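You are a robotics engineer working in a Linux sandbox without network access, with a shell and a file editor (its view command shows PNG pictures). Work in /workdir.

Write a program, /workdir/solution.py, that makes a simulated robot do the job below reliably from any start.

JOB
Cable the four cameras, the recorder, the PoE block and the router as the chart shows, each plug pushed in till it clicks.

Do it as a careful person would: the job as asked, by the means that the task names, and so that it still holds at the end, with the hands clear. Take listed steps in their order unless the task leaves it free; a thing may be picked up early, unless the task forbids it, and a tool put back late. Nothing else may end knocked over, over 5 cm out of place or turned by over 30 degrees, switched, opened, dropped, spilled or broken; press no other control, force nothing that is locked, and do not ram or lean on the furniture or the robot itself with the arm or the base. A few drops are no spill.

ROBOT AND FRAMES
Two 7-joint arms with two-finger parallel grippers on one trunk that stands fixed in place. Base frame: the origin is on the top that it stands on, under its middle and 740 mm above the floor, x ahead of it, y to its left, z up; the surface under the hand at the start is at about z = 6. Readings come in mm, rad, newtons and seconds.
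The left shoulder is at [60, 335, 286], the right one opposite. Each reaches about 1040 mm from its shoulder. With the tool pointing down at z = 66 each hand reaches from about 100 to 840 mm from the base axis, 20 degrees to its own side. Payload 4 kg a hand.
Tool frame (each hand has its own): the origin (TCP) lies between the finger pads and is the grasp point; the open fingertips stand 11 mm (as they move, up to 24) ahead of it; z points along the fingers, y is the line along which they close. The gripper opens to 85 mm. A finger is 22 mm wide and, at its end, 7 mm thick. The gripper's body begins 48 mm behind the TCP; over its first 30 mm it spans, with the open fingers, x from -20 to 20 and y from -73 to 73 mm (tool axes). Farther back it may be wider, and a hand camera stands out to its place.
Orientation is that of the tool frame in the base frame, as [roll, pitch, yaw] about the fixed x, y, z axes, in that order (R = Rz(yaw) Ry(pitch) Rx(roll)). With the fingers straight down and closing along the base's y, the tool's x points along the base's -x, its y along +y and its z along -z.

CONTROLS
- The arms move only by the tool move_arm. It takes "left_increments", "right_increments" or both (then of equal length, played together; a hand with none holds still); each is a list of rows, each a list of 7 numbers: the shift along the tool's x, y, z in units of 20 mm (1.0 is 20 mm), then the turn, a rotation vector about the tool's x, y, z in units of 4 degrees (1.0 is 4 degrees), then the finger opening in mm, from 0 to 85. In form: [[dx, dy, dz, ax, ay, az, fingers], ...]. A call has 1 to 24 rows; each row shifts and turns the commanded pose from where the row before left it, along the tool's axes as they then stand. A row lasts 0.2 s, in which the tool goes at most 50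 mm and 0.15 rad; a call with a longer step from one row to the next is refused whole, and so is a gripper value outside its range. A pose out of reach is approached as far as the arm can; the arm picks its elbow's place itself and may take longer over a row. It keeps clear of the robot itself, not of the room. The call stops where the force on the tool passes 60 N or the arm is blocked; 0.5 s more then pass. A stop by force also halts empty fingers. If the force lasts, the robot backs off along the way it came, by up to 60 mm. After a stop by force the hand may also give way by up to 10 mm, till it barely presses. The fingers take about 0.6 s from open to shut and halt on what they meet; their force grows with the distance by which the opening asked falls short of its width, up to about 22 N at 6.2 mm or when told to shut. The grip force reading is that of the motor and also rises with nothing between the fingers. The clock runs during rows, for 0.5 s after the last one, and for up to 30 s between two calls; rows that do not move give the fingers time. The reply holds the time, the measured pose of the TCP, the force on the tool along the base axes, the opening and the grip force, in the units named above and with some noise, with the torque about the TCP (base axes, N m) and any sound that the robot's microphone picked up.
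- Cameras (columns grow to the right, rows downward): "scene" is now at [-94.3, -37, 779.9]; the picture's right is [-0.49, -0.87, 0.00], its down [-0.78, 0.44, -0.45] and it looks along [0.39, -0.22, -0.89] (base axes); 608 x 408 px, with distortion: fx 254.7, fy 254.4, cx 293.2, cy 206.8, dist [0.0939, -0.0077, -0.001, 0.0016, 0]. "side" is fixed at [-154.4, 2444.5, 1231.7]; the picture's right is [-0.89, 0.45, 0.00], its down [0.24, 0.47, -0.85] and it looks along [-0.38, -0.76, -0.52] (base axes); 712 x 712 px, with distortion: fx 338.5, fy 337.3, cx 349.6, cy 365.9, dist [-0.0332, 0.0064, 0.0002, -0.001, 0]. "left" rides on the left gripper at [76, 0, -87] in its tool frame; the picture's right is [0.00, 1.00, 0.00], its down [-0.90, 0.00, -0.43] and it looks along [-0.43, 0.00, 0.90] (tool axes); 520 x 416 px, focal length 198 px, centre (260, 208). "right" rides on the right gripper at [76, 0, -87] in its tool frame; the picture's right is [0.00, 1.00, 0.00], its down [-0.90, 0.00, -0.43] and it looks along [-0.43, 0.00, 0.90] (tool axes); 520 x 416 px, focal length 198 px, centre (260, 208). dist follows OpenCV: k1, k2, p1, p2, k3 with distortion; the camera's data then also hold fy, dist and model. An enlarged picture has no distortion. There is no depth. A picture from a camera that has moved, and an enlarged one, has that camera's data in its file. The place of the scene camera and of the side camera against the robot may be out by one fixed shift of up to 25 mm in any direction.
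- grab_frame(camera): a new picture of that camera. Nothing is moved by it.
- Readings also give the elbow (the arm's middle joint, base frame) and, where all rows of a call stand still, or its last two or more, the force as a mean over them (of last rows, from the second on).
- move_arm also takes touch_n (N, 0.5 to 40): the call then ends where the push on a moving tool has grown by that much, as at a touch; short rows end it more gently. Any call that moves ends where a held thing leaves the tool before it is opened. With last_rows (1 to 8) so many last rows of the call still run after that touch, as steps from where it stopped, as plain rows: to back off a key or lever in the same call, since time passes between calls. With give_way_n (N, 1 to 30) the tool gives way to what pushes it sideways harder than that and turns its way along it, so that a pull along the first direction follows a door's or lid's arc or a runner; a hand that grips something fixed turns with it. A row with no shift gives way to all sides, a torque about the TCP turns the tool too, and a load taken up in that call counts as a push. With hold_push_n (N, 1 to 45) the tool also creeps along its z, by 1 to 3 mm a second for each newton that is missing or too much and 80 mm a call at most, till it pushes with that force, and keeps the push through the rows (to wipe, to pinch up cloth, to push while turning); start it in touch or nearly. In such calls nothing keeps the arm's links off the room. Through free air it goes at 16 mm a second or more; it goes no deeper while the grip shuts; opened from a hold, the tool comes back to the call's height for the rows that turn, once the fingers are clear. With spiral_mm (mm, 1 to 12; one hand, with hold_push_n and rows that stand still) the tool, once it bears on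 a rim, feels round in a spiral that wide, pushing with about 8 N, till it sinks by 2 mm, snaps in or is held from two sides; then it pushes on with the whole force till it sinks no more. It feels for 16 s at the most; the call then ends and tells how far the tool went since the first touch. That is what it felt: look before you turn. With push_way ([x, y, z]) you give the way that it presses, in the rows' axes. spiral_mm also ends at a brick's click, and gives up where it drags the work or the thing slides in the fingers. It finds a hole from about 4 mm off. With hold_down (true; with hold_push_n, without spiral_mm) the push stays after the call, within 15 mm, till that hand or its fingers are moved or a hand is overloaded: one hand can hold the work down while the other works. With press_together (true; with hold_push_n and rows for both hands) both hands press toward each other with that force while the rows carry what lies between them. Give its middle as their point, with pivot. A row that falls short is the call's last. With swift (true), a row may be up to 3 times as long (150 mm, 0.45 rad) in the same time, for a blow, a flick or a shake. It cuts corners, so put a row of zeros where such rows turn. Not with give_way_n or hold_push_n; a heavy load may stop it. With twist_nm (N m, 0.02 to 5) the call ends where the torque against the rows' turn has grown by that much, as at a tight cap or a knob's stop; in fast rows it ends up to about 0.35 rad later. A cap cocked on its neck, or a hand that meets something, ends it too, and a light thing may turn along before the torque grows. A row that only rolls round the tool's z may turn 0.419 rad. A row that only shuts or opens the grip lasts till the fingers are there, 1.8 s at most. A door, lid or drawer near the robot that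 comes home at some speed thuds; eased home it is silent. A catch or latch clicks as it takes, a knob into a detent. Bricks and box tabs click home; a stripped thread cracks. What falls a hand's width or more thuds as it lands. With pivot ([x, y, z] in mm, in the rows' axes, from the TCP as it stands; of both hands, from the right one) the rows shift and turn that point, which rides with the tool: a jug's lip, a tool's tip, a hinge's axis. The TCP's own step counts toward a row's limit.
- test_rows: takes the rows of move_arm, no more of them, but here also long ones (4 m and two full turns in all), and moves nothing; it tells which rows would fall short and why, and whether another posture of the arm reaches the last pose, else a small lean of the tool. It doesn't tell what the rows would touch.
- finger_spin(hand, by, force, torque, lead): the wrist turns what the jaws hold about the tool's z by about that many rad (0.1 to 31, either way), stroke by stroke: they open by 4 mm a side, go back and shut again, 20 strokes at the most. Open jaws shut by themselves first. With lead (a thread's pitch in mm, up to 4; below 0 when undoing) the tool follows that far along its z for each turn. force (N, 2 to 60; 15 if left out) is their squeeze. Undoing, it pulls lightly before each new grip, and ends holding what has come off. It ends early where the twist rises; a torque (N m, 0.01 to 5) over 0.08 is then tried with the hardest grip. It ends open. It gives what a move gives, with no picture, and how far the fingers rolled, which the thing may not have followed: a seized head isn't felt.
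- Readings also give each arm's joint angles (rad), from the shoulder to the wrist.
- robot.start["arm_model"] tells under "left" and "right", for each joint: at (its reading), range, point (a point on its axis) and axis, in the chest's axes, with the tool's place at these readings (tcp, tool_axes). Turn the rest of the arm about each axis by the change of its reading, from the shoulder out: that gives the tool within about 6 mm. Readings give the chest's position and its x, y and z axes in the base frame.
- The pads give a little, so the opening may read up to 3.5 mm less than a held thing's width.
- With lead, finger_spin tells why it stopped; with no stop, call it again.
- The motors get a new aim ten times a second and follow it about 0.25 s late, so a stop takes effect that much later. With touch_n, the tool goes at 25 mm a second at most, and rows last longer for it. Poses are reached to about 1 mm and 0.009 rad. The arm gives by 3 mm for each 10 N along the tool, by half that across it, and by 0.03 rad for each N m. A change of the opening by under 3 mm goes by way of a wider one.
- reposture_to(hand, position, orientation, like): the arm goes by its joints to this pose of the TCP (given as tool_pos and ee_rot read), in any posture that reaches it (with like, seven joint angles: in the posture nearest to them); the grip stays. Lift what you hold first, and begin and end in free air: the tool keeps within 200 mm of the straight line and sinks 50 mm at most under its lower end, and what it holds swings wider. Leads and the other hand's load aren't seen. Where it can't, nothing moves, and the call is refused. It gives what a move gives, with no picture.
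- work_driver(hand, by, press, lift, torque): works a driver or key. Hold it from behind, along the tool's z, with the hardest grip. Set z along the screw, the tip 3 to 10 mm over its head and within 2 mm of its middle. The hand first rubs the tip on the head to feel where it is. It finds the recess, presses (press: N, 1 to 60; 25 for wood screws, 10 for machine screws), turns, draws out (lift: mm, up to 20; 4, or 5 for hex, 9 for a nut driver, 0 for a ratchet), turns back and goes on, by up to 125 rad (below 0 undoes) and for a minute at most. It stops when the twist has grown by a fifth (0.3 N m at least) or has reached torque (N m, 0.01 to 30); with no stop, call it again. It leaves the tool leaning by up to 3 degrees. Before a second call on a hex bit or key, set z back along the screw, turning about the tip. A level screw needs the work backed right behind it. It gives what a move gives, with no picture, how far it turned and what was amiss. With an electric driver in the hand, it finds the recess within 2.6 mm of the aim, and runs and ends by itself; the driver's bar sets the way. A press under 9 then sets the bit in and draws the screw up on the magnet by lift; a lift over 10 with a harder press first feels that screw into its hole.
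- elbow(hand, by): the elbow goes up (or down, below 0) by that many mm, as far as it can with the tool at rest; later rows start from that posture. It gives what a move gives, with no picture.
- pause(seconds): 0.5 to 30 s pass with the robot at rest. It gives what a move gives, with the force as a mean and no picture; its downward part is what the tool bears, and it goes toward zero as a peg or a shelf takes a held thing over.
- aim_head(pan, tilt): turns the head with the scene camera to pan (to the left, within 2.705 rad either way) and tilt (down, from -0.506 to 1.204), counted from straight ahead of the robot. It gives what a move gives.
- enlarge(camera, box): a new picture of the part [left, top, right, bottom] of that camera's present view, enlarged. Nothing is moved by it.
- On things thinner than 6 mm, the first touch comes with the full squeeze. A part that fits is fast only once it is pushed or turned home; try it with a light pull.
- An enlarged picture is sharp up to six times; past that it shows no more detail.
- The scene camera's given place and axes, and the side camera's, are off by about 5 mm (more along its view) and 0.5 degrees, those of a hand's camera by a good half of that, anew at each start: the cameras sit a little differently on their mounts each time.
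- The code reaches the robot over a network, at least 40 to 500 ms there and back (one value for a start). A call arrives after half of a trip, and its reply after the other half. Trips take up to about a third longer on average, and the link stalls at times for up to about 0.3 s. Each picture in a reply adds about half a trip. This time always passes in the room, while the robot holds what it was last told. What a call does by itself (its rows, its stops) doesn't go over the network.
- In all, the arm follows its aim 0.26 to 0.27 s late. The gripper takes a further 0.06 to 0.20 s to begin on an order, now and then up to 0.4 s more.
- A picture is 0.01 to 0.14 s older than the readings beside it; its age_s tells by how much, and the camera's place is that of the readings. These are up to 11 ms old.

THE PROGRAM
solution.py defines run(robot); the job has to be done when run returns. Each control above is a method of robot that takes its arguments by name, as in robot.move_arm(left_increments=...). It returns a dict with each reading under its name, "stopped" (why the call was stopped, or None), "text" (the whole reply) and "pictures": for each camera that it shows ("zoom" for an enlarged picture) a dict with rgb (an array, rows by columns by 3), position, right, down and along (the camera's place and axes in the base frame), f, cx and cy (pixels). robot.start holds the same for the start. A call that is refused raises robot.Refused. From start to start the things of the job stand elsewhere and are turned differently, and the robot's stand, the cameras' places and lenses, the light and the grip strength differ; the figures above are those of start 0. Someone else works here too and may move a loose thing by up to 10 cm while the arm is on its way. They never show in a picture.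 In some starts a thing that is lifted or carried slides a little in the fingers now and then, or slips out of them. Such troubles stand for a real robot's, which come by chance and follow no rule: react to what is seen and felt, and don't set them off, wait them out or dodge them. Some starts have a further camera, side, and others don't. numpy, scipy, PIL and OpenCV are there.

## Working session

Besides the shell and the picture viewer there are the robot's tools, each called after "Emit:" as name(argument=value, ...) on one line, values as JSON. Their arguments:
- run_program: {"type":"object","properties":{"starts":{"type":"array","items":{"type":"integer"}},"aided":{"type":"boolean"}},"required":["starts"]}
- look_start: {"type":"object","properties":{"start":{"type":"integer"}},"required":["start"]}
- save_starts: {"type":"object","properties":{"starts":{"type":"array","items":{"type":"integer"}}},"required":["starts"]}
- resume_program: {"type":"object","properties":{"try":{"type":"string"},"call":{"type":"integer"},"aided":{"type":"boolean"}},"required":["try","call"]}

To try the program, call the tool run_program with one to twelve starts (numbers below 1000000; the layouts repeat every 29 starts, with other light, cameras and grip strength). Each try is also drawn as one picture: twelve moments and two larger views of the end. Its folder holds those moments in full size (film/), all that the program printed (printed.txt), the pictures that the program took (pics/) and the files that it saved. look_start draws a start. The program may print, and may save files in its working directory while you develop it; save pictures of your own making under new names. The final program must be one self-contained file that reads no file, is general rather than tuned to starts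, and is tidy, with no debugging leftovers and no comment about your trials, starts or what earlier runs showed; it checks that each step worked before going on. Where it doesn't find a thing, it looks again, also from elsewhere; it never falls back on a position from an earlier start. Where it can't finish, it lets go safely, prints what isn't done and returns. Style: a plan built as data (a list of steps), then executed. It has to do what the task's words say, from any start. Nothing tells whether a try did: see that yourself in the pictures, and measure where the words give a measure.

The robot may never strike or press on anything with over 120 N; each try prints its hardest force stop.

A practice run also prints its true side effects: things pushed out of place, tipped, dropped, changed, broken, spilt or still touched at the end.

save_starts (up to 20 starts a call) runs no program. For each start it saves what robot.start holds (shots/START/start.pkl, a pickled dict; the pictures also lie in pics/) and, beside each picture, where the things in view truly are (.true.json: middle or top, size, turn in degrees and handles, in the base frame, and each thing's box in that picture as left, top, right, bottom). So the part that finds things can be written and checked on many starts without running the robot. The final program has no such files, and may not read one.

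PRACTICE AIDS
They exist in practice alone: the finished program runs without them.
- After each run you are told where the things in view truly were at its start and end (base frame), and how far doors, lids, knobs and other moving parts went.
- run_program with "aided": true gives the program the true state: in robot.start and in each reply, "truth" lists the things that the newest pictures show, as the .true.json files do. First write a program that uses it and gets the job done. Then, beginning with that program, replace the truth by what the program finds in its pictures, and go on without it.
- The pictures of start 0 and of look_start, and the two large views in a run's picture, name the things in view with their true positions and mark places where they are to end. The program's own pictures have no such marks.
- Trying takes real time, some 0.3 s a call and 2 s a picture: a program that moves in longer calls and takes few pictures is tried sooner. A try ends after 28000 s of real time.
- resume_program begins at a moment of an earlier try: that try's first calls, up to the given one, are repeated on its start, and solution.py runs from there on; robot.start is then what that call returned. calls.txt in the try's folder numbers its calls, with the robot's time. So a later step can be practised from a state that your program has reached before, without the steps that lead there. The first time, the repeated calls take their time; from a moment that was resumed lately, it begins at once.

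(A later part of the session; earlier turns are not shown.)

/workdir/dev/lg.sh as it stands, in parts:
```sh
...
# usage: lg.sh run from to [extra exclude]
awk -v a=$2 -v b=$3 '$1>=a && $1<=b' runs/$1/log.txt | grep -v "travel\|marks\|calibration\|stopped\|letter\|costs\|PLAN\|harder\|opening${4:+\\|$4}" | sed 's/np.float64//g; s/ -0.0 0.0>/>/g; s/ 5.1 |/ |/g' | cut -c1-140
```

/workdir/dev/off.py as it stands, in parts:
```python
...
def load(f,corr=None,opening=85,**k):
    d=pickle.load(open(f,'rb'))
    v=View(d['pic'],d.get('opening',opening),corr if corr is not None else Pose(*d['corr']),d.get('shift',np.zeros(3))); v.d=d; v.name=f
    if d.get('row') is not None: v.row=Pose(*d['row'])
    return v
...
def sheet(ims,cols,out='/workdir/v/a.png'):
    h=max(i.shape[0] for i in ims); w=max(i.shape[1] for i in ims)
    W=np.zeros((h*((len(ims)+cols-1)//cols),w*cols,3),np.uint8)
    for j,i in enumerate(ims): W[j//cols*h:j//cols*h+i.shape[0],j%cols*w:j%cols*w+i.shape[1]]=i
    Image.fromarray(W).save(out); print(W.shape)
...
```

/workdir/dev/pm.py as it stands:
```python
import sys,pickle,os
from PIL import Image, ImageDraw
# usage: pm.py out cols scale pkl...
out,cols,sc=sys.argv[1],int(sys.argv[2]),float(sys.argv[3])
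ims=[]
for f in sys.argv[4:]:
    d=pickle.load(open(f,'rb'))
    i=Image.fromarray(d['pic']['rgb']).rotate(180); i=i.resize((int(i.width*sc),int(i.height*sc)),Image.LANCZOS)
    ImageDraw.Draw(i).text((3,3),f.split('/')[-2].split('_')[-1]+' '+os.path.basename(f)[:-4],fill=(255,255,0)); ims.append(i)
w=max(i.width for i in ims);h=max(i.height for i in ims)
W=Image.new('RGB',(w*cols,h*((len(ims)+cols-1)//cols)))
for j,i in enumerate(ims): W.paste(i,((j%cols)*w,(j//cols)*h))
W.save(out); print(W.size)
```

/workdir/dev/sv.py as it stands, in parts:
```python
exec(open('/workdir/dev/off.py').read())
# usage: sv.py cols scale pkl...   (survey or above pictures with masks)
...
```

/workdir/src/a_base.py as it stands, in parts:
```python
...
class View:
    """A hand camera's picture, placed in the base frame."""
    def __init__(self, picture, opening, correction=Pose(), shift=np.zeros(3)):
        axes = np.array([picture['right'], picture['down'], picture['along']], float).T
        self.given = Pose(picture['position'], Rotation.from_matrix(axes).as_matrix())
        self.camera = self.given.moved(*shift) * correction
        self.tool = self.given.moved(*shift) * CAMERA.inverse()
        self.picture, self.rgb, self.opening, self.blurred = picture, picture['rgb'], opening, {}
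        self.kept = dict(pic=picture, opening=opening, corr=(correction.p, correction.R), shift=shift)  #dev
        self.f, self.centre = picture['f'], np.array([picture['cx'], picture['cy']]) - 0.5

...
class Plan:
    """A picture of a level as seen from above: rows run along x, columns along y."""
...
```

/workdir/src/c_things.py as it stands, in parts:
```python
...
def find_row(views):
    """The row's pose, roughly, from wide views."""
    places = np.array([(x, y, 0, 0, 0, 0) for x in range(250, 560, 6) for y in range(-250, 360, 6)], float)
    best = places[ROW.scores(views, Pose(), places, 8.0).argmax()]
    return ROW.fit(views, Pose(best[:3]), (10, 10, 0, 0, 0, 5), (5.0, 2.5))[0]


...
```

View /workdir/v/a.png

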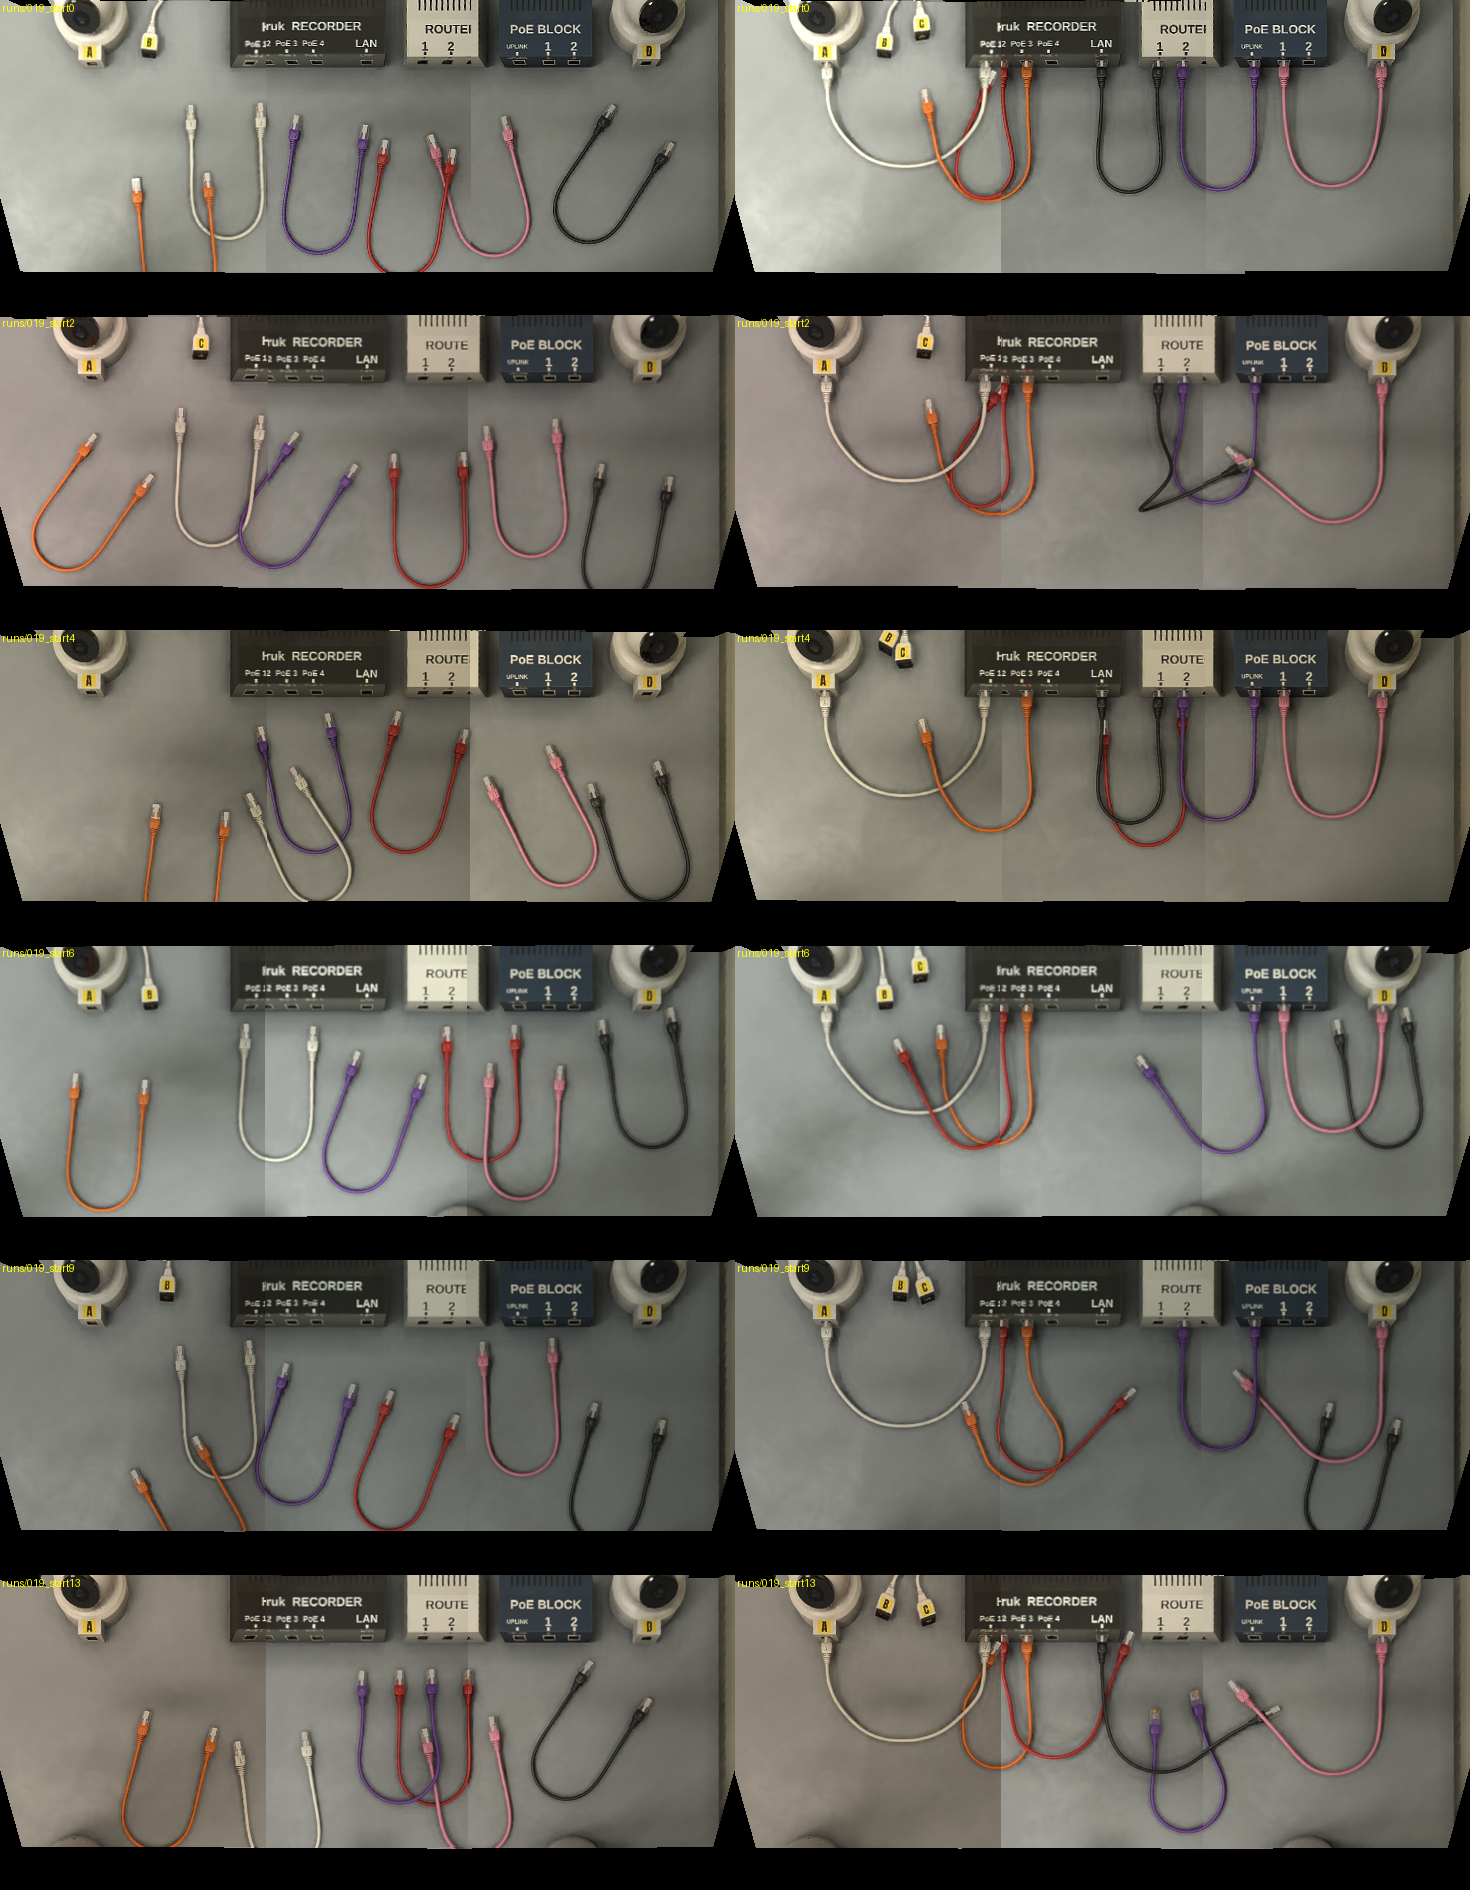

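```bash
cd /workdir; ls shots/0 shots/0/pics; python3 - <<'E'
import json,glob
for f in sorted(glob.glob('shots/0/pics/*scene*.true.json')):
    d=json.load(open(f))
    print(type(d), len(d))
    for t in (d if isinstance(d,list) else d.get('things',d)): print(json.dumps(t)[:330])
E
```

```text
shots/0:
pics
start.pkl

shots/0/pics:
000_left.json
000_left.png
000_left.true.json
000_right.json
000_right.png
000_right.true.json
000_scene.json
000_scene.png
000_scene.true.json
000_side.json
000_side.png
000_side.true.json
<class 'dict'> 2
{"name": "white patch lead", "centre": [246.0, 79.0, 3.0], "corners": [[201.0, 112.0, 3.0], [203.0, 44.0, 3.0], [322.0, 36.0, 5.0], [320.0, 128.0, 5.0]], "top_z": 5.0, "box": [180, 228, 223, 275]}
{"name": "first white patch plug", "centre": [341.0, 128.0, 5.0], "size": [13.0, 10.0, 45.0], "yaw": -88.0, "tilt": 90, "foot_top_z": [0.0, 10.0], "box": [175, 230, 182, 243]}
{"name": "second white patch plug", "centre": [344.0, 36.0, 5.0], "size": [13.0, 10.0, 45.0], "yaw": -88.0, "tilt": 90, "foot_top_z": [0.0, 10.0], "box": [202, 216, 210, 229]}
{"name": "red patch lead", "centre": [193.0, -157.0, 4.0], "corners": [[144.0, -184.0, 3.0], [260.0, -212.0, 10.0], [274.0, -124.0, 5.0], [154.0, -116.0, 3.0]], "top_z": 10.0, "box": [260, 208, 297, 252]}
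{"name": "first red patch plug", "centre": [294.0, -128.0, 5.0], "size": [13.0, 10.0, 45.0], "yaw": -100.0, "tilt": 90, "foot_top_z": [0.0, 10.0], "box": [255, 206, 262, 218]}
{"name": "second red patch plug", "centre": [281.0, -215.0, 12.0], "size": [13.0, 10.0, 45.0], "yaw": -98.0, "tilt": 94, "foot_top_z": [5.0, 19.0], "box": [279, 197, 286, 208]}
{"name": "orange patch lead", "centre": [152.0, 144.0, 5.0], "corners": [[106.0, 174.0, 3.0], [111.0, 106.0, 4.0], [230.0, 104.0, 6.0], [223.0, 197.0, 5.0]], "top_z": 8.0, "box": [166, 262, 214, 317]}
{"name": "first orange patch plug", "centre": [245.0, 199.0, 5.0], "size": [13.0, 10.0, 45.0], "yaw": -84.0, "tilt": 90, "foot_top_z": [0.0, 10.0], "box": [159, 268, 170, 283]}
{"name": "second orange patch plug", "centre": [252.0, 105.0, 5.0], "size": [13.0, 10.0, 45.0], "yaw": -85.0, "tilt": 86, "foot_top_z": [-2.0, 12.0], "box": [191, 250, 200, 264]}
{"name": "black patch lead", "centre": [238.0, -410.0, 3.0], "corners": [[182.0, -415.0, 3.0], [276.0, -489.0, 5.0], [326.0, -412.0, 5.0], [219.0, -357.0, 3.0]], "top_z": 5.0, "box": [323, 170, 352, 205]}
{"name": "first black patch plug", "centre": [343.0, -423.0, 5.0], "size": [13.0, 10.0, 45.0], "yaw": -123.0, "tilt": 90, "foot_top_z": [0.0, 10.0], "box": [323, 160, 327, 171]}
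{"name": "second black patch plug", "centre": [294.0, -501.0, 5.0], "size": [13.0, 10.0, 45.0], "yaw": -123.0, "tilt": 90, "foot_top_z": [0.0, 10.0], "box": [348, 163, 352, 173]}
{"name": "purple patch lead", "centre": [226.0, -43.0, 3.0], "corners": [[177.0, -71.0, 3.0], [293.0, -99.0, 5.0], [306.0, -8.0, 5.0], [186.0, -3.0, 3.0]], "top_z": 5.0, "box": [223, 216, 261, 260]}
{"name": "first purple patch plug", "centre": [327.0, -11.0, 5.0], "size": [13.0, 10.0, 45.0], "yaw": -98.0, "tilt": 90, "foot_top_z": [0.0, 10.0], "box": [219, 214, 225, 226]}
{"name": "second purple patch plug", "centre": [314.0, -102.0, 5.0], "size": [13.0, 10.0, 45.0], "yaw": -98.0, "tilt": 90, "foot_top_z": [0.0, 10.0], "box": [246, 204, 252, 217]}
{"name": "pink patch lead", "centre": [221.0, -271.0, 3.0], "corners": [[170.0, -249.0, 3.0], [187.0, -316.0, 3.0], [305.0, -300.0, 5.0], [282.0, -204.0, 5.0]], "top_z": 5.0, "box": [280, 188, 324, 226]}
```

View /workdir/start0/pics/000_side.png

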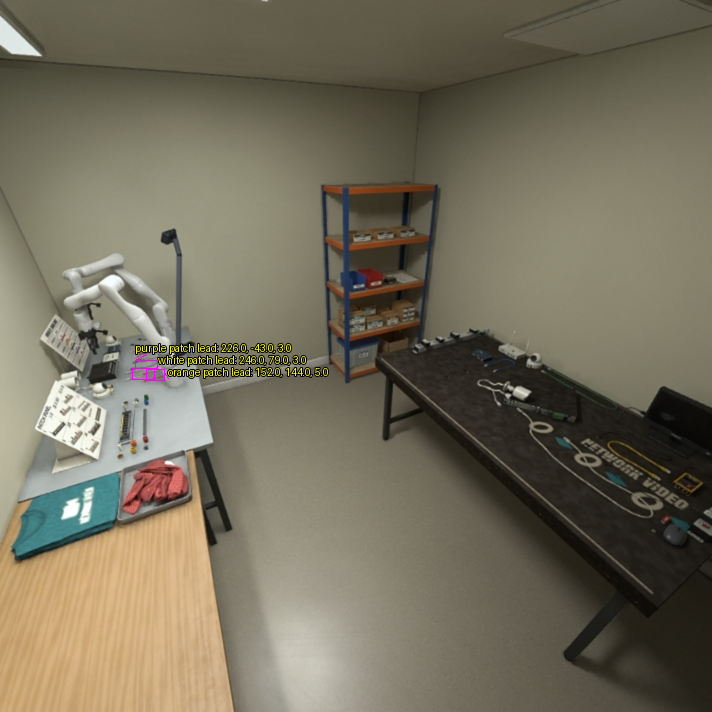

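```bash
cd /workdir; cat > dev/lay.py <<'E'
import json,glob,numpy as np,cv2,pickle
COL=dict(white=(255,255,255),red=(230,0,0),orange=(255,150,0),black=(0,0,0),purple=(140,40,220),pink=(255,140,200))
def things(s):
    T={}
    for f in glob.glob(f'/workdir/shots/{s}/pics/*.true.json'):
        d=json.load(open(f))
        for t in d['things']: T[t['name']]=t
    return T
if __name__=='__main__':
    T=things(0); print([ (k,T[k].get('centre')) for k in T if 'patch' not in k])
E
python3 dev/lay.py; python3 -c "
import sys; sys.path.insert(0,'dev')
from lay import *
for s in range(29):
    T=things(s); print(s,sum('patch plug' in k for k in T),[T[k]['centre'] for k in T if 'recorder' in k][:1], [k for k in T if 'patch' not in k][:0])
"
```

```text
[]
0 10 [] []
1 10 [] []
2 10 [] []
3 10 [] []
4 10 [] []
5 10 [] []
6 10 [] []
7 10 [] []
8 10 [] []
9 10 [] []
10 11 [] []
11 10 [] []
12 10 [] []
13 10 [] []
14 10 [] []
15 11 [] []
16 10 [] []
17 7 [] []
18 10 [] []
19 10 [] []
20 10 [] []
21 10 [] []
22 10 [] []
23 10 [] []
24 10 [] []
25 10 [] []
26 10 [] []
27 10 [] []
28 10 [] []
```

```bash
cd /workdir; python3 - <<'E'
import json
d=json.load(open('shots/0/pics/000_scene.true.json')); print({k:(v if k!='things' else len(v)) for k,v in d.items()})
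import sys; sys.path.insert(0,'dev')
from lay import *
print(sorted(things(0)))
E
sed -n 1,30p dev/t_row.py; ls dev/*.npy dev/*.pkl v | head -30
```

```text
{'time_s': 0.0, 'things': 16}
['black patch lead', 'first black patch plug', 'first orange patch plug', 'first purple patch plug', 'first red patch plug', 'first white patch plug', 'orange patch lead', 'pink patch lead', 'purple patch lead', 'red patch lead', 'second black patch plug', 'second orange patch plug', 'second purple patch plug', 'second red patch plug', 'second white patch plug', 'white patch lead']
exec(open('/workdir/solution.py').read())
out=[]
for i in range(29):
    s=pickle.load(open(f'/workdir/shots/{i}/start.pkl','rb')); t=time.time()
    p,sc=find_row([View(s['pictures'][h]) for h in('left','right')]); out.append('%d:(%.0f,%.0f,%.1f) %.2f'%(i,*p.p[:2],p.heading,sc))
print('  '.join(out),time.time()-t)
dev/cal4.npy

v:
a.png
b.png
c008.pkl
hands0.png
hands1.png
scenes0.png
scenes1.png
scenes2.pngls: cannot access 'dev/*.pkl': No such file or directory
```

```bash
cd /workdir; cat > dev/t_lay.py <<'E'
exec(open('/workdir/dev/off.py').read())
sys.path.insert(0,'/workdir/dev'); from lay import things,COL
try: rows=pickle.load(open('/workdir/dev/rows.pkl','rb'))
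except Exception:
    rows=[]
    for i in range(29):
        s=pickle.load(open(f'/workdir/shots/{i}/start.pkl','rb'))
        rows.append(find_row([View(s['pictures'][h],85) for h in('left','right')]).p)
    pickle.dump(rows,open('/workdir/dev/rows.pkl','wb'))
S=0.38
def px(p): return (int((340-p[1])*S),int((20-p[0])*S))
ims=[]
ends=dict(white=(204,0,135),red=(100,-32,165),orange=(60,-64,165),black=(-160,-232,175),purple=(-264,-366,170),pink=(-404,-530,165))
for s in range(29):
    T=things(s); r=np.round(rows[s]); im=np.full((int(400*S),int(990*S),3),150,np.uint8)
    for c,(l,rr,d) in ends.items():
        a=np.linspace(0,np.pi,40); P=np.column_stack([-d*np.sqrt(np.abs(np.sin(a))),rr+(l-rr)*np.cos(a/2)**2])
        cv2.polylines(im,[np.array([px(p) for p in P])],False,(120,120,120),1)
    for c in COL:
        pl=[T.get(f'{w} {c} patch plug') for w in('first','second')]
        if None in pl:
            t=T.get(f'{c} patch lead')
            if t: cv2.polylines(im,[np.array([px(np.array(p)-r) for p in t['corners']])],True,COL[c],1)
            continue
        a,b=[np.array(p['centre'])-r for p in pl]; h=np.radians(pl[0]['yaw']+90); d=np.array([np.cos(h),np.sin(h),0])
        u=np.linspace(0,np.pi,12); m=(a+b)/2-d*128
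        P=[a]+[m+(a-b)/2*np.cos(t)-d*46*np.sin(t) for t in u]+[b]
        cv2.polylines(im,[np.array([px(p) for p in P])],False,COL[c],1,cv2.LINE_AA)
        for p in (a,b): cv2.line(im,px(p-d*12),px(p+d*20),COL[c],4)
    for y in (335,-335): cv2.circle(im,px((60-r[0],y-r[1])),int(48*S),(60,60,60),1)
    cv2.circle(im,px((-r[0],-r[1])),int(45*S),(60,60,60),1)
    cv2.putText(im,f'{s} {r[0]:.0f},{r[1]:.0f}',(2,12),0,0.4,(255,255,0)); im[-1]=0; im[:,-1]=0; ims.append(im)
sheet(ims,4)
E
python3 dev/t_lay.py
```

```text
(1216, 1504, 3)
```

View /workdir/v/a.png

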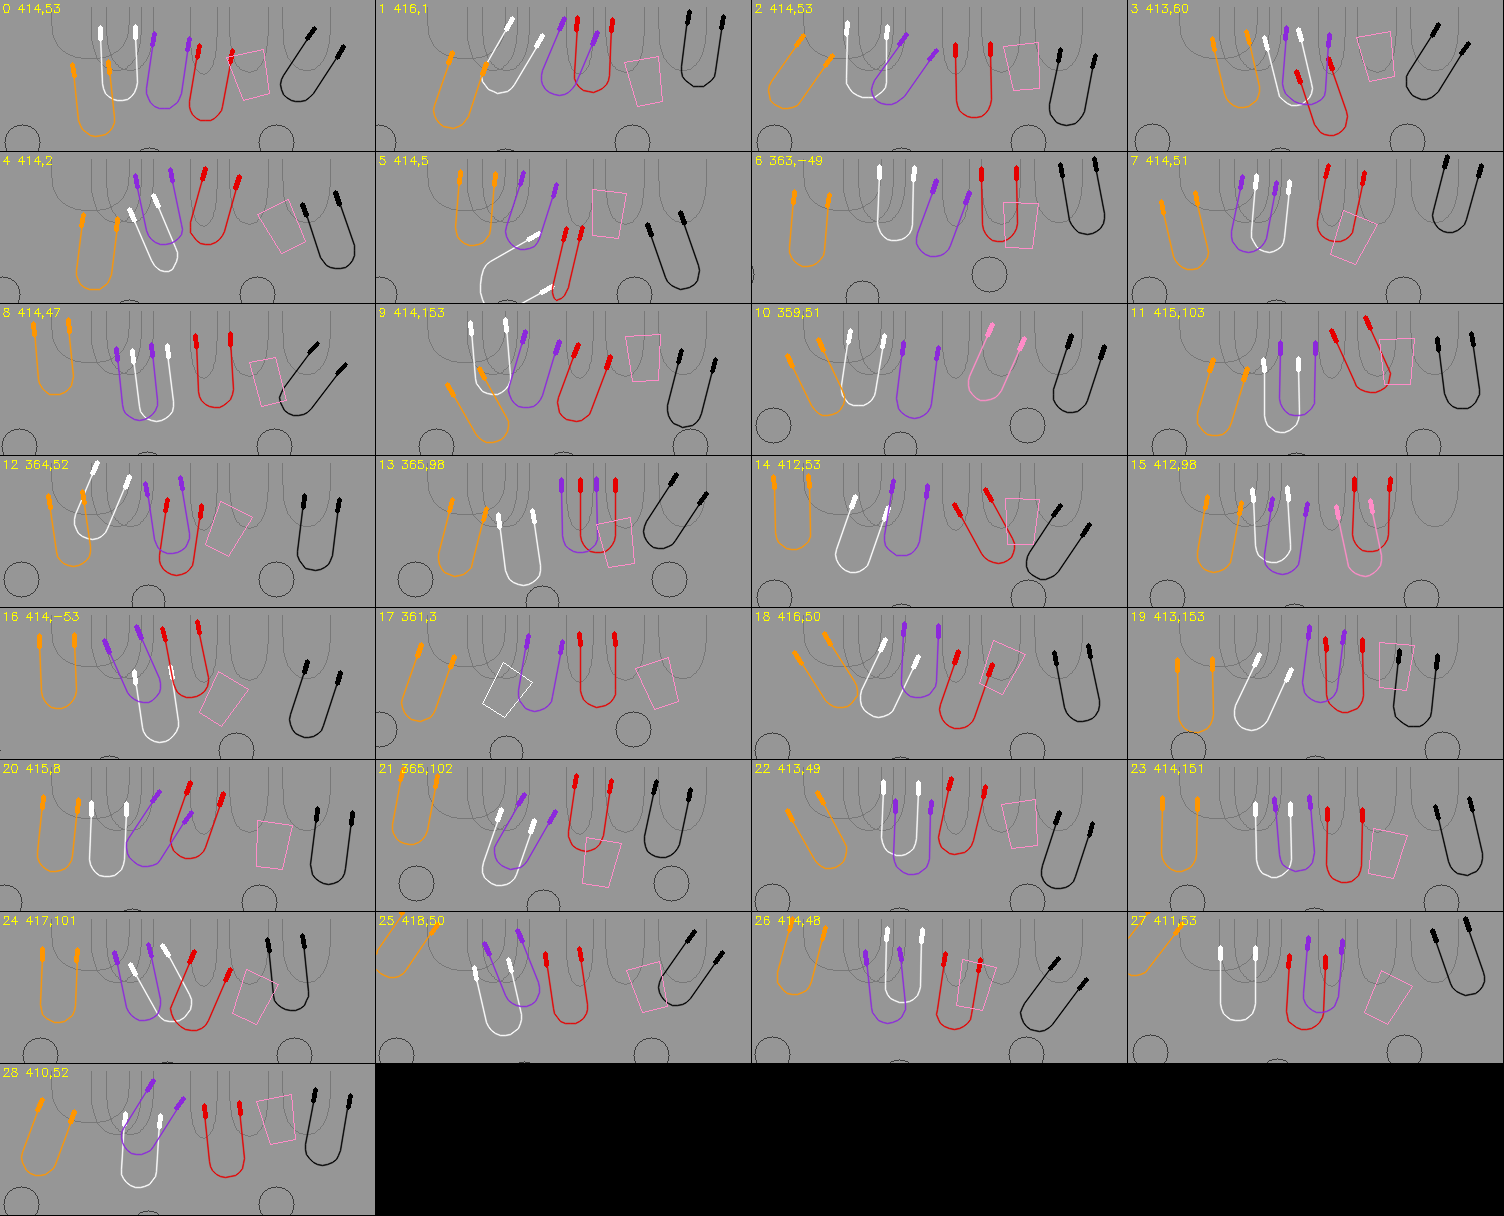

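```bash
cd /workdir; python3 -c "import mujoco" 2>&1; cat > dev/t_left.py <<'E'
exec(open('/workdir/dev/off.py').read())
rows=pickle.load(open('/workdir/dev/rows.pkl','rb'))
ims=[]
for s in map(int,sys.argv[1:]):
    st=pickle.load(open(f'/workdir/shots/{s}/start.pkl','rb'))
    pl=Plan(rows[s][:2]+(-420,-100),rows[s][:2]+(200,800),0,2.5)
    out=[]
    for cam in ('scene','left'):
        p=st['pictures'][cam]; R=np.array([p['right'],p['down'],p['along']]).T
        c=(pl.points-p['position'])@R; n=c[...,:2]/np.maximum(c[...,2:],1)
        d=p.get('dist',[0]*5); r2=(n**2).sum(-1,keepdims=True); n=n*(1+d[0]*r2+d[1]*r2**2)
        uv=(n*p['f']+[p['cx'],p['cy']]).astype(np.float32)
        im=cv2.remap(p['rgb'],uv[...,0],uv[...,1],cv2.INTER_LINEAR)[::-1,::-1].copy()
        for y in (200,300,400,500,600): cv2.line(im,(int((800-y)/2.5),0),(int((800-y)/2.5),12),(255,0,0)); cv2.putText(im,str(y),(int((800-y)/2.5)-10,22),0,0.3,(255,0,0))
        cv2.putText(im,f'{s}',(2,40),0,0.5,(255,255,0)); out.append(im)
    ims+=out
sheet(ims,4)
E
python3 dev/t_left.py 0 5 6 9 13 16 21 25
```

```text
(992, 1440, 3)
```

View /workdir/v/a.png

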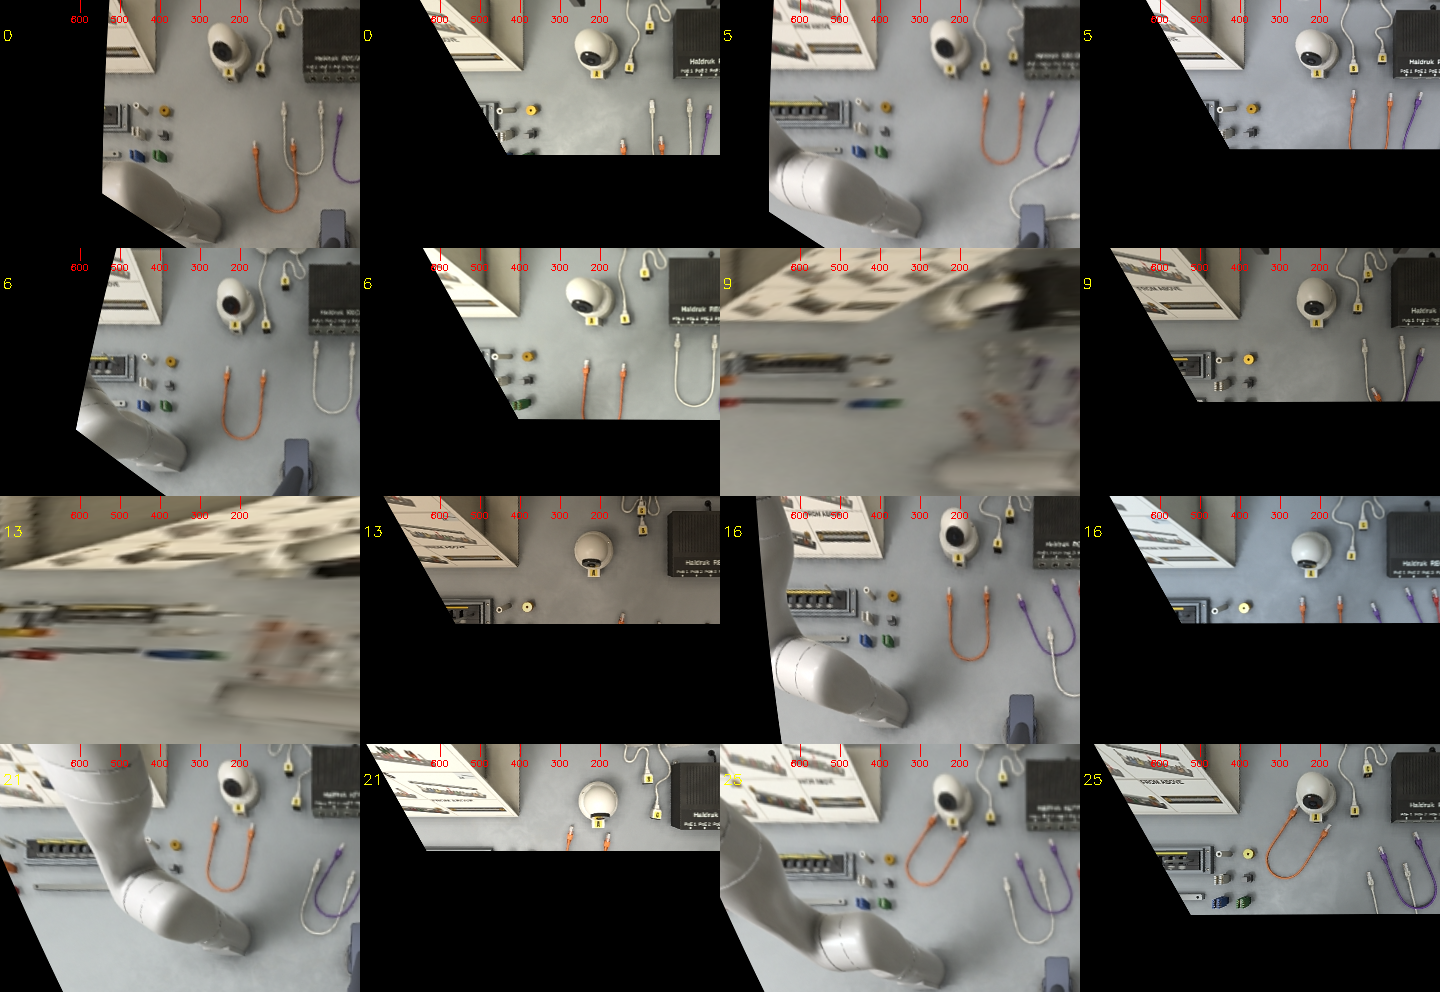

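```bash
cd /workdir; for s in 0 13 9; do echo == $s; grep "STEP\|TROUBLE\|RELAY" runs/019_start$s/log.txt | sed 's/np.float64//g; s/ -0.0 0.0>/>/g; s/TROUBLE/  !/; s/STEP//' | cut -c1-75 | awk '{printf "%s;", $0} NR%3==0{print ""}' | tr -s ' '; echo; done
```

```text
== 0
 73.4 white camera A call 35; 122.3 white recorder PoE 1 call 52; 168.0 orange recorder PoE 3 call 71;
 214.2 orange camera C call 88; 230.8 RELAY 19 13 to <-67.9 83.9 5.1 | 0.0>; 595.9 ! the plug did not click;
 613.7 orange camera C call 239; 692.5 ! the orange plug does not sit well in the fingers; 709.4 orange camera C call 280;
 729.6 RELAY 19 13 to <-68.0 100.9 5.1 | -0.0>; 785.0 ! the orange plug does not sit well in the fingers; 793.9 orange camera C call 314;
1144.6 ! the plug did not click;1162.2 red camera B call 451;1177.5 RELAY 28 13 to <-79.6 -18.7 5.1 | -0.0>;
1230.3 ! the red plug does not sit well in the fingers;1239.0 red camera B call 484;1258.3 ! the red plug does not sit well in the fingers;
1266.8 red recorder PoE 2 call 499;1326.8 red camera B call 521;1364.5 ! no loose red plug was found;
1364.5 red camera B call 535;1417.3 ! no loose red plug was found;1417.3 pink camera D call 550;
1470.1 pink PoE block 1 call 569;1509.7 purple PoE block uplink call 587;1576.1 purple router 2 call 608;
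1616.3 black recorder LAN call 626;1694.9 black router 1 call 652;
== 13
 91.6 orange recorder PoE 3 call 41; 146.3 orange camera C call 61; 297.1 ! the orange plug does not sit well in the fingers;
 313.8 orange camera C call 131; 366.6 ! something lay in the fingers' way; 674.9 ! the plug did not click;
 692.1 orange camera C call 280; 744.7 ! something lay in the fingers' way; 852.4 ! the orange plug does not sit well in the fingers;
 869.4 orange camera C call 356; 948.8 ! the orange plug does not sit well in the fingers; 965.0 white camera A call 399;
1057.5 white recorder PoE 1 call 432;1065.0 ! the white plug is no longer where it was seen;1065.0 white recorder PoE 1 call 436;
1074.5 ! the white plug is no longer where it was seen;1074.5 white recorder PoE 1 call 440;1083.3 ! the white plug is no longer where it was seen;
1083.3 white recorder PoE 1 call 444;1095.3 RELAY 16 5 to <-80.0 -3.1 4.2 | -0.0>;1161.9 pink camera D call 476;
1216.5 ! the pink plug does not sit well in the fingers;1226.3 pink camera D call 499;1280.8 pink PoE block 1 call 522;
1292.6 ! the left arm has no room for its way;1292.6 pink PoE block 1 call 527;1305.2 ! the left arm has no room for its way;
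1305.2 pink PoE block 1 call 532;1315.4 ! the left arm has no room for its way;1315.4 pink PoE block 1 call 535;
1325.3 ! the left arm has no room for its way;1325.3 red camera B call 538;1336.4 RELAY 19 13 to <-68.0 -103.0 4.2 | -0.0>;
1413.8 ! the left arm has no room for its way;1418.5 ! the left arm has no room for its way;1424.4 ! the left arm has no room for its way;
1424.4 ! the left arm has no room for its way;1437.8 red camera B call 581;1476.4 ! the left arm has no room for its way;
1480.8 ! the left arm has no room for its way;1485.4 ! the left arm has no room for its way;1485.4 ! the left arm has no room for its way;
1497.5 red recorder PoE 2 call 605;1543.3 red camera B call 623;1565.2 RELAY 19 13 to <-116.0 -14.0 4.2 | 163.0>;
1574.7 ! something lay in the fingers' way;1591.1 RELAY 16 5 to <-128.0 -15.8 4.2 | 160.1>;1646.4 ! there is no clear place for the red plug;
1684.4 ! there is no clear place for the red plug;1710.5 ! there is no clear place for the red plug;1710.5 ! the red plug could not be picked up;
1710.5 red camera B call 679;1739.3 ! there is no clear place for the red plug;1771.1 ! there is no clear place for the red plug;
1810.2 ! there is no clear place for the red plug;1844.9 ! there is no clear place for the red plug;1883.3 ! there is no clear place for the red plug;
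1883.3 ! the red plug could not be picked up;1883.3 purple PoE block uplink call 713;1909.9 ! no loose purple plug was found;
1909.9 purple PoE block uplink call 715;1913.3 ! no loose purple plug was found;1913.3 purple router 2 call 717;
1925.3 ! there is no clear place for the purple plug;1950.5 ! there is no clear place for the purple plug;1980.7 ! there is no clear place for the purple plug;
2010.1 ! there is no clear place for the purple plug;2034.6 ! there is no clear place for the purple plug;2051.2 ! the purple plug could not be picked up;
2051.2 purple router 2 call 755;2062.5 ! there is no clear place for the purple plug;2086.9 ! there is no clear place for the purple plug;
2114.6 ! there is no clear place for the purple plug;2140.3 ! there is no clear place for the purple plug;2169.2 ! there is no clear place for the purple plug;
2169.2 ! the purple plug could not be picked up;2169.2 purple PoE block uplink call 789;2192.6 RELAY 16 5 to <-55.9 -297.4 4.2 | 0.0>;
2235.0 ! there is no clear place for the purple plug;2247.0 ! there is no clear place for the purple plug;2259.5 ! there is no clear place for the purple plug;
2272.0 ! there is no clear place for the purple plug;2272.0 ! the purple plug could not be picked up;2272.0 purple PoE block uplink call 828;
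2284.4 ! there is no clear place for the purple plug;2297.1 ! there is no clear place for the purple plug;2313.9 ! there is no clear place for the purple plug;
2326.3 ! there is no clear place for the purple plug;2343.1 ! there is no clear place for the purple plug;2343.1 ! the purple plug could not be picked up;
2343.1 purple router 2 call 862;2356.0 RELAY 16 5 to <-56.0 -220.5 4.2 | 0.0>;2392.2 RELAY 16 5 to <-116.0 -230.5 4.2 | -0.0>;
2426.2 ! there is no clear place for the purple plug;2439.1 ! there is no clear place for the purple plug;2456.0 ! there is no clear place for the purple plug;
2456.0 ! the purple plug could not be picked up;2456.0 purple router 2 call 912;2468.9 ! there is no clear place for the purple plug;
2481.8 ! there is no clear place for the purple plug;2495.0 ! there is no clear place for the purple plug;2511.8 ! there is no clear place for the purple plug;
2524.5 ! there is no clear place for the purple plug;2531.7 ! the purple plug could not be picked up;2531.7 black recorder LAN call 946;
2543.0 ! the robot refused reposture_to;2543.0 black recorder LAN call 949;2618.4 black router 1 call 973;
2632.2 ! the left arm has no room for its way;2632.2 black router 1 call 978;2643.8 ! the left arm has no room for its way;
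2643.8 black router 1 call 981;2655.7 ! the left arm has no room for its way;2655.7 black router 1 call 984;
2667.4 ! the left arm has no room for its way;
== 9
 69.5 purple PoE block uplink call 35; 133.2 purple router 2 call 56; 169.4 white camera A call 73;
 231.4 white recorder PoE 1 call 97; 268.9 orange recorder PoE 3 call 114; 334.9 orange camera C call 138;
 354.7 RELAY 19 13 to <-68.1 84.1 4.3 | 0.0>; 455.6 ! the orange plug does not sit well in the fingers; 470.9 orange camera C call 196;
 518.5 ! something lay in the fingers' way; 532.5 ! something lay in the fingers' way; 546.5 ! something lay in the fingers' way;
 546.5 ! something lay in the fingers' way; 559.8 orange camera C call 241; 606.4 ! something lay in the fingers' way;
 620.4 ! something lay in the fingers' way; 634.4 ! something lay in the fingers' way; 634.4 ! something lay in the fingers' way;
 647.4 orange camera C call 288; 690.5 ! something lay in the fingers' way; 704.8 ! something lay in the fingers' way;
 719.1 ! something lay in the fingers' way; 719.1 ! something lay in the fingers' way; 732.2 red camera B call 333;
 754.4 ! the red plug does not sit well in the fingers; 762.5 red camera B call 349; 785.1 ! the red plug does not sit well in the fingers;
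 793.4 red recorder PoE 2 call 366; 796.2 ! no loose red plug was found; 796.2 red recorder PoE 2 call 368;
 803.2 ! the red plug is no longer where it was seen; 803.2 red camera B call 372; 827.3 ! the lead was caught on its way;
 838.3 red camera B call 388; 883.8 ! something lay in the fingers' way; 897.4 ! something lay in the fingers' way;
 910.9 ! something lay in the fingers' way; 910.9 ! something lay in the fingers' way; 924.0 red recorder PoE 2 call 433;
 969.7 black recorder LAN call 451; 980.5 ! the left arm has no room for its way; 980.5 black recorder LAN call 455;
 983.3 ! no loose black plug was found; 983.3 black router 1 call 457; 986.6 ! no hand reaches the plug;
 986.6 black router 1 call 459; 991.5 ! no hand reaches the plug; 991.5 black recorder LAN call 461;
1001.6 ! the left arm has no room for its way;1001.6 black recorder LAN call 464;1004.5 ! no loose black plug was found;
1004.5 black router 1 call 466;1007.7 ! no hand reaches the plug;1007.7 black router 1 call 468;
1013.1 ! no hand reaches the plug;1013.1 pink camera D call 470;1074.5 pink PoE block 1 call 489;
1089.8 ! something lay in the fingers' way;1105.2 ! there is no clear place for the pink plug;1127.7 ! something lay in the fingers' way;
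1143.8 ! there is no clear place for the pink plug;1166.3 ! something lay in the fingers' way;1170.5 ! the pink plug could not be picked up;
1170.5 pink PoE block 1 call 538;1181.8 ! there is no clear place for the pink plug;1198.6 ! there is no clear place for the pink plug;
1211.7 ! there is no clear place for the pink plug;1224.9 ! there is no clear place for the pink plug;1242.2 ! there is no clear place for the pink plug;
1242.2 ! the pink plug could not be picked up;1242.2 pink PoE block 1 call 572;1255.3 ! there is no clear place for the pink plug;
1268.4 ! there is no clear place for the pink plug;1285.2 ! there is no clear place for the pink plug;1302.1 ! there is no clear place for the pink plug;
1314.6 ! there is no clear place for the pink plug;1314.6 ! the pink plug could not be picked up;1314.6 pink PoE block 1 call 606;
1327.2 ! there is no clear place for the pink plug;1343.9 ! there is no clear place for the pink plug;1356.5 ! there is no clear place for the pink plug;
1368.8 ! there is no clear place for the pink plug;1382.0 ! there is no clear place for the pink plug;1388.0 ! the pink plug could not be picked up;
```

```bash
cd /workdir; grep -n -B7 "caught" runs/019_start*/log.txt | grep -v "travel" | sed 's/np.float64//g; s/ -0.0 0.0>/>/g; s/runs.019_//; s/log.txt//' | cut -c1-170; for s in 2 4 6; do echo == $s; grep "STEP" runs/019_start$s/log.txt | awk '{k=$3" "$4" "$5" "$6; if(k!=p) printf "%d %s; ",$1,k; p=k}' | sed 's/call [0-9]*//g; s/call//g'; echo; done
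```

```text
start4/-400-1117.0 inspect red <-50.7 -167.2 3.2 | 1.5 0.8 -0.3> 0.72 0.49 0.77
start4/-401-1117.0 grip 28 True
start4/-402-1117.0 RELAY 28 13 to <-92.3 -14.8 3.8 | -0.0>
start4/-404-1125.0 take right 13.0 [0.4, 1.36, 0.32] [-0.6, 3.8, 0.1]
start4/-405-1126.4    stopped right the force on the tool changed by as much as was asked; the c <357.0 -162.0 28.8 | -178.7 0.0 -180.0> [-0.4, 2.3, -2.3]
start4/:406:1126.4 TROUBLE the lead was caught on its way
--
start6/-533-1564.2 inspect red <-62.0 95.3 5.2 | 25.6 7.3 2.3> 0.69 0.5 0.59
start6/-534-1564.2 grip 28 False
start6/-535-1564.2 RELAY 16 5 to <-56.0 144.6 4.6 | -0.0>
start6/-537-1573.6 take right 3.6 [-1.72, -0.56, 1.05] [1.1, 0.0, -0.7]
start6/-538-1576.5    stopped right the force on the tool changed by as much as was asked; the c <237.8 13.7 35.0 | -154.6 0.9 -179.8> [5.3, 0.6, -0.4]
start6/:539:1576.5 TROUBLE the lead was caught on its way
--
start9/-363- 806.5 choice right 27 True swing 36.83
start9/-365- 814.1 inspect red <-115.6 -218.6 4.1 | -36.7 0.3 -0.8> 0.73 0.52 0.67
start9/-366- 814.1 grip 28 True
start9/-367- 820.9 take right 13.5 [0.3, 0.55, 0.26] [-0.1, 0.4, 0.9]
start9/-368- 822.6 held red <-2.0 0.4 0.4 | 0.9 0.1 0.2> 0.66 0.84 front 8.22
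start9/-369- 827.3    stopped right the held thing left the tool; the commanded pose is now the  <289.6 -57.7 132.9 | 142.4 27.1 -179.9> [0.0, -0.5, -0.2]
start9/:370: 827.3 TROUBLE the lead was caught on its way
== 2
68 purple PoE block uplink; 129 purple router 2 ; 170 orange recorder PoE 3; 229 orange camera C ; 992 white camera A ; 1055 white recorder PoE 1; 1093 red camera B ; 1184 red recorder PoE 2; 1230 red camera B ; 1263 red recorder PoE 2; 1411 black recorder LAN ; 1431 black router 1 ; 1485 black recorder LAN ; 1825 pink camera D ; 1971 pink PoE block 1; 
== 4
74 white camera A ; 124 white recorder PoE 1; 160 black recorder LAN ; 269 black router 1 ; 307 pink camera D ; 361 pink PoE block 1; 432 purple PoE block uplink; 478 purple router 2 ; 518 orange recorder PoE 3; 571 orange camera C ; 1038 red camera B ; 1148 red recorder PoE 2; 1174 red camera B ; 1193 red recorder PoE 2; 
== 6
93 orange recorder PoE 3; 140 orange camera C ; 1011 white camera A ; 1077 white recorder PoE 1; 1116 pink camera D ; 1166 pink PoE block 1; 1315 red camera B ; 1458 red recorder PoE 2; 1503 red camera B ; 1664 purple PoE block uplink; 1754 purple router 2 ; 1787 black recorder LAN ; 1926 black router 1 ; 1963 black recorder LAN ; 2001 black router 1 ; 
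```

```bash
cd /workdir; awk '$1>=255 && $1<=385' runs/019_start0/log.txt | grep -v "travel\|letter" | sed 's/np.float64//g; s/ -0.0 0.0>/>/g; s/the force on the tool changed by as much as was asked; the c//' | cut -c1-150; grep -n "move_arm" runs/019_start0/calls.txt | sed -n 95,100p | cut -c1-250
```

```text
 258.3 plugs orange [((0.69), <-45.0 74.7 5.1 | 23.8>)]
 258.3 choice right 27 True swing -23.81
 265.9 inspect orange <-45.0 74.3 4.5 | 23.1 6.8 -0.1> 0.69 0.57 0.54
 265.9 grip 28 True
 273.4 take right 13.4 [-0.25, 0.31, -0.24] [0.8, -0.1, 0.6]
 275.3 held orange <-2.8 -0.2 0.6 | 0.1 6.0 -0.7> 0.55 0.64 front 8.42
 287.9 socket <13.9 130.8 8.7 | -6.8> 0.75
 287.9 socket <112.4 80.0 8.7 | 0.5> 0.77
 290.7 socket near <111.6 80.1 10.2 | 0.3 2.5 -0.2> 0.8 lean 10
 297.5 take left 21.2 [0.14, 1.29, 0.68] [0.7, -0.1, -0.4]
 308.2 landed <8.4 70.3 9.1 | -0.0 -0.1 -0.0> [1.2, -0.6, 0.2]
 312.6 leant [1.0, 0.0, 1.9]
 314.5    stopped left  <445.9 123.5 31.1 | 179.9 -32.0 -179.7> [1.7, 0.6, 0.9]
 314.5 pressed <0.2 0.2 -0.0 | -0.0 0.1 -0.2> [1.7, 0.6, 0.9]
 316.3 socket held <0.0 -0.0 -0.0 | 0.0 0.0 -0.0> 0.82 0.97 front 1.38
 326.1 held orange <0.6 0.0 0.2 | 0.3 -0.7 -0.3> 0.7 0.76 front 7.89
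 326.1 socket held <0.2 0.0 -0.0 | 0.0 0.0 -0.0> 0.82 0.97 front 1.25
 326.1 plug from holder <2.5 0.1 0.0 | 0.0 0.0 -0.0> 0.7 1.0
 331.6    stopped right  <385.3 123.7 28.8 | 179.8 31.8 179.7> [-1.2, 0.2, -0.1]
 331.6 poke [0.0, 0.0] [1.25, 0.96, -0.3] [-1.2, 0.2, -0.1] 0
 335.5    stopped right  <390.0 124.2 29.2 | 179.8 32.4 179.6> [-1.0, -0.7, -0.5]
 335.5 poke [-0.2, 0.0] [6.16, 1.56, 0.47] [-1.0, -0.7, -0.5] 0
 338.1 harder [12.15, 1.43, 0.0] [-8.9, -0.5, 1.2] 0
 345.6    stopped right  <394.1 122.5 28.4 | 179.3 32.4 179.5> [0.0, 0.9, 0.2]
 345.6 poke [0.0, -0.2] [10.28, -0.41, -0.3] [0.0, 0.9, 0.2] 0
 347.6 harder [14.17, -0.06, -0.6] [-7.5, -0.4, 1.1] 0
 355.7 poke [0.0, -0.6] [13.03, -0.18, -1.17] [-3.9, -0.5, 0.6] 0
 357.3 harder [16.13, 0.39, -1.75] [-9.6, 0.1, 1.0] 0
 365.8 poke [0.2, -0.6] [13.74, 1.18, -0.37] [-5.7, 0.2, 1.4] 0
 367.4 harder [16.0, 1.32, -0.66] [-8.2, 0.5, 1.7] 0
 375.6 poke [0.2, -0.6] [14.09, -0.29, -0.04] [-6.8, 0.8, 1.7] 0
 377.1 harder [16.76, 1.36, -1.61] [-9.9, -1.1, 1.6] 0
138:138 338.1 s move_arm
139:139 340.7 s move_arm
140:140 345.6 s move_arm
141:141 347.6 s move_arm
142:142 350.3 s move_arm
143:143 355.7 s move_arm
```

```bash
cd /workdir; ls runs/019_start0 | sed -n 36,56p | tr '\n' ' '; for s in 0 2 6 13 9 4; do ls runs/019_start$s/*.pkl | awk -F/ '{n=$3; if (p ~ /held/ && n ~ /holder/) print $2"/"p, $2"/"n; p=n}' | head -2; done
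```

```text
036_held_orange.pkl 037_sockets.pkl 038_socket.pkl 039_holder.pkl 040_held_orange.pkl 041_holder.pkl 042_held_orange.pkl 043_holder.pkl 044_held_orange.pkl 045_holder.pkl 046_held_orange.pkl 047_holder.pkl 048_survey.pkl 049_above_orange.pkl 050_behind_orange.pkl 051_held_orange.pkl 052_sockets.pkl 053_socket.pkl 054_holder.pkl 055_held_orange.pkl 056_survey.pkl 019_start0/040_held_orange.pkl 019_start0/041_holder.pkl
019_start0/042_held_orange.pkl 019_start0/043_holder.pkl
019_start2/045_held_orange.pkl 019_start2/046_holder.pkl
019_start2/047_held_orange.pkl 019_start2/048_holder.pkl
019_start6/045_held_orange.pkl 019_start6/046_holder.pkl
019_start6/047_held_orange.pkl 019_start6/048_holder.pkl
019_start13/027_held_orange.pkl 019_start13/028_holder.pkl
019_start13/039_held_orange.pkl 019_start13/040_holder.pkl
019_start4/089_held_orange.pkl 019_start4/090_holder.pkl
019_start4/091_held_orange.pkl 019_start4/092_holder.pkl
```

```bash
cd /workdir/runs; python3 ../dev/pm.py ../v/a.png 3 0.75 019_start0/040_held_orange.pkl 019_start0/041_holder.pkl 019_start2/045_held_orange.pkl 019_start2/046_holder.pkl 019_start6/045_held_orange.pkl 019_start6/046_holder.pkl
```

```text
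(1170, 624)
```

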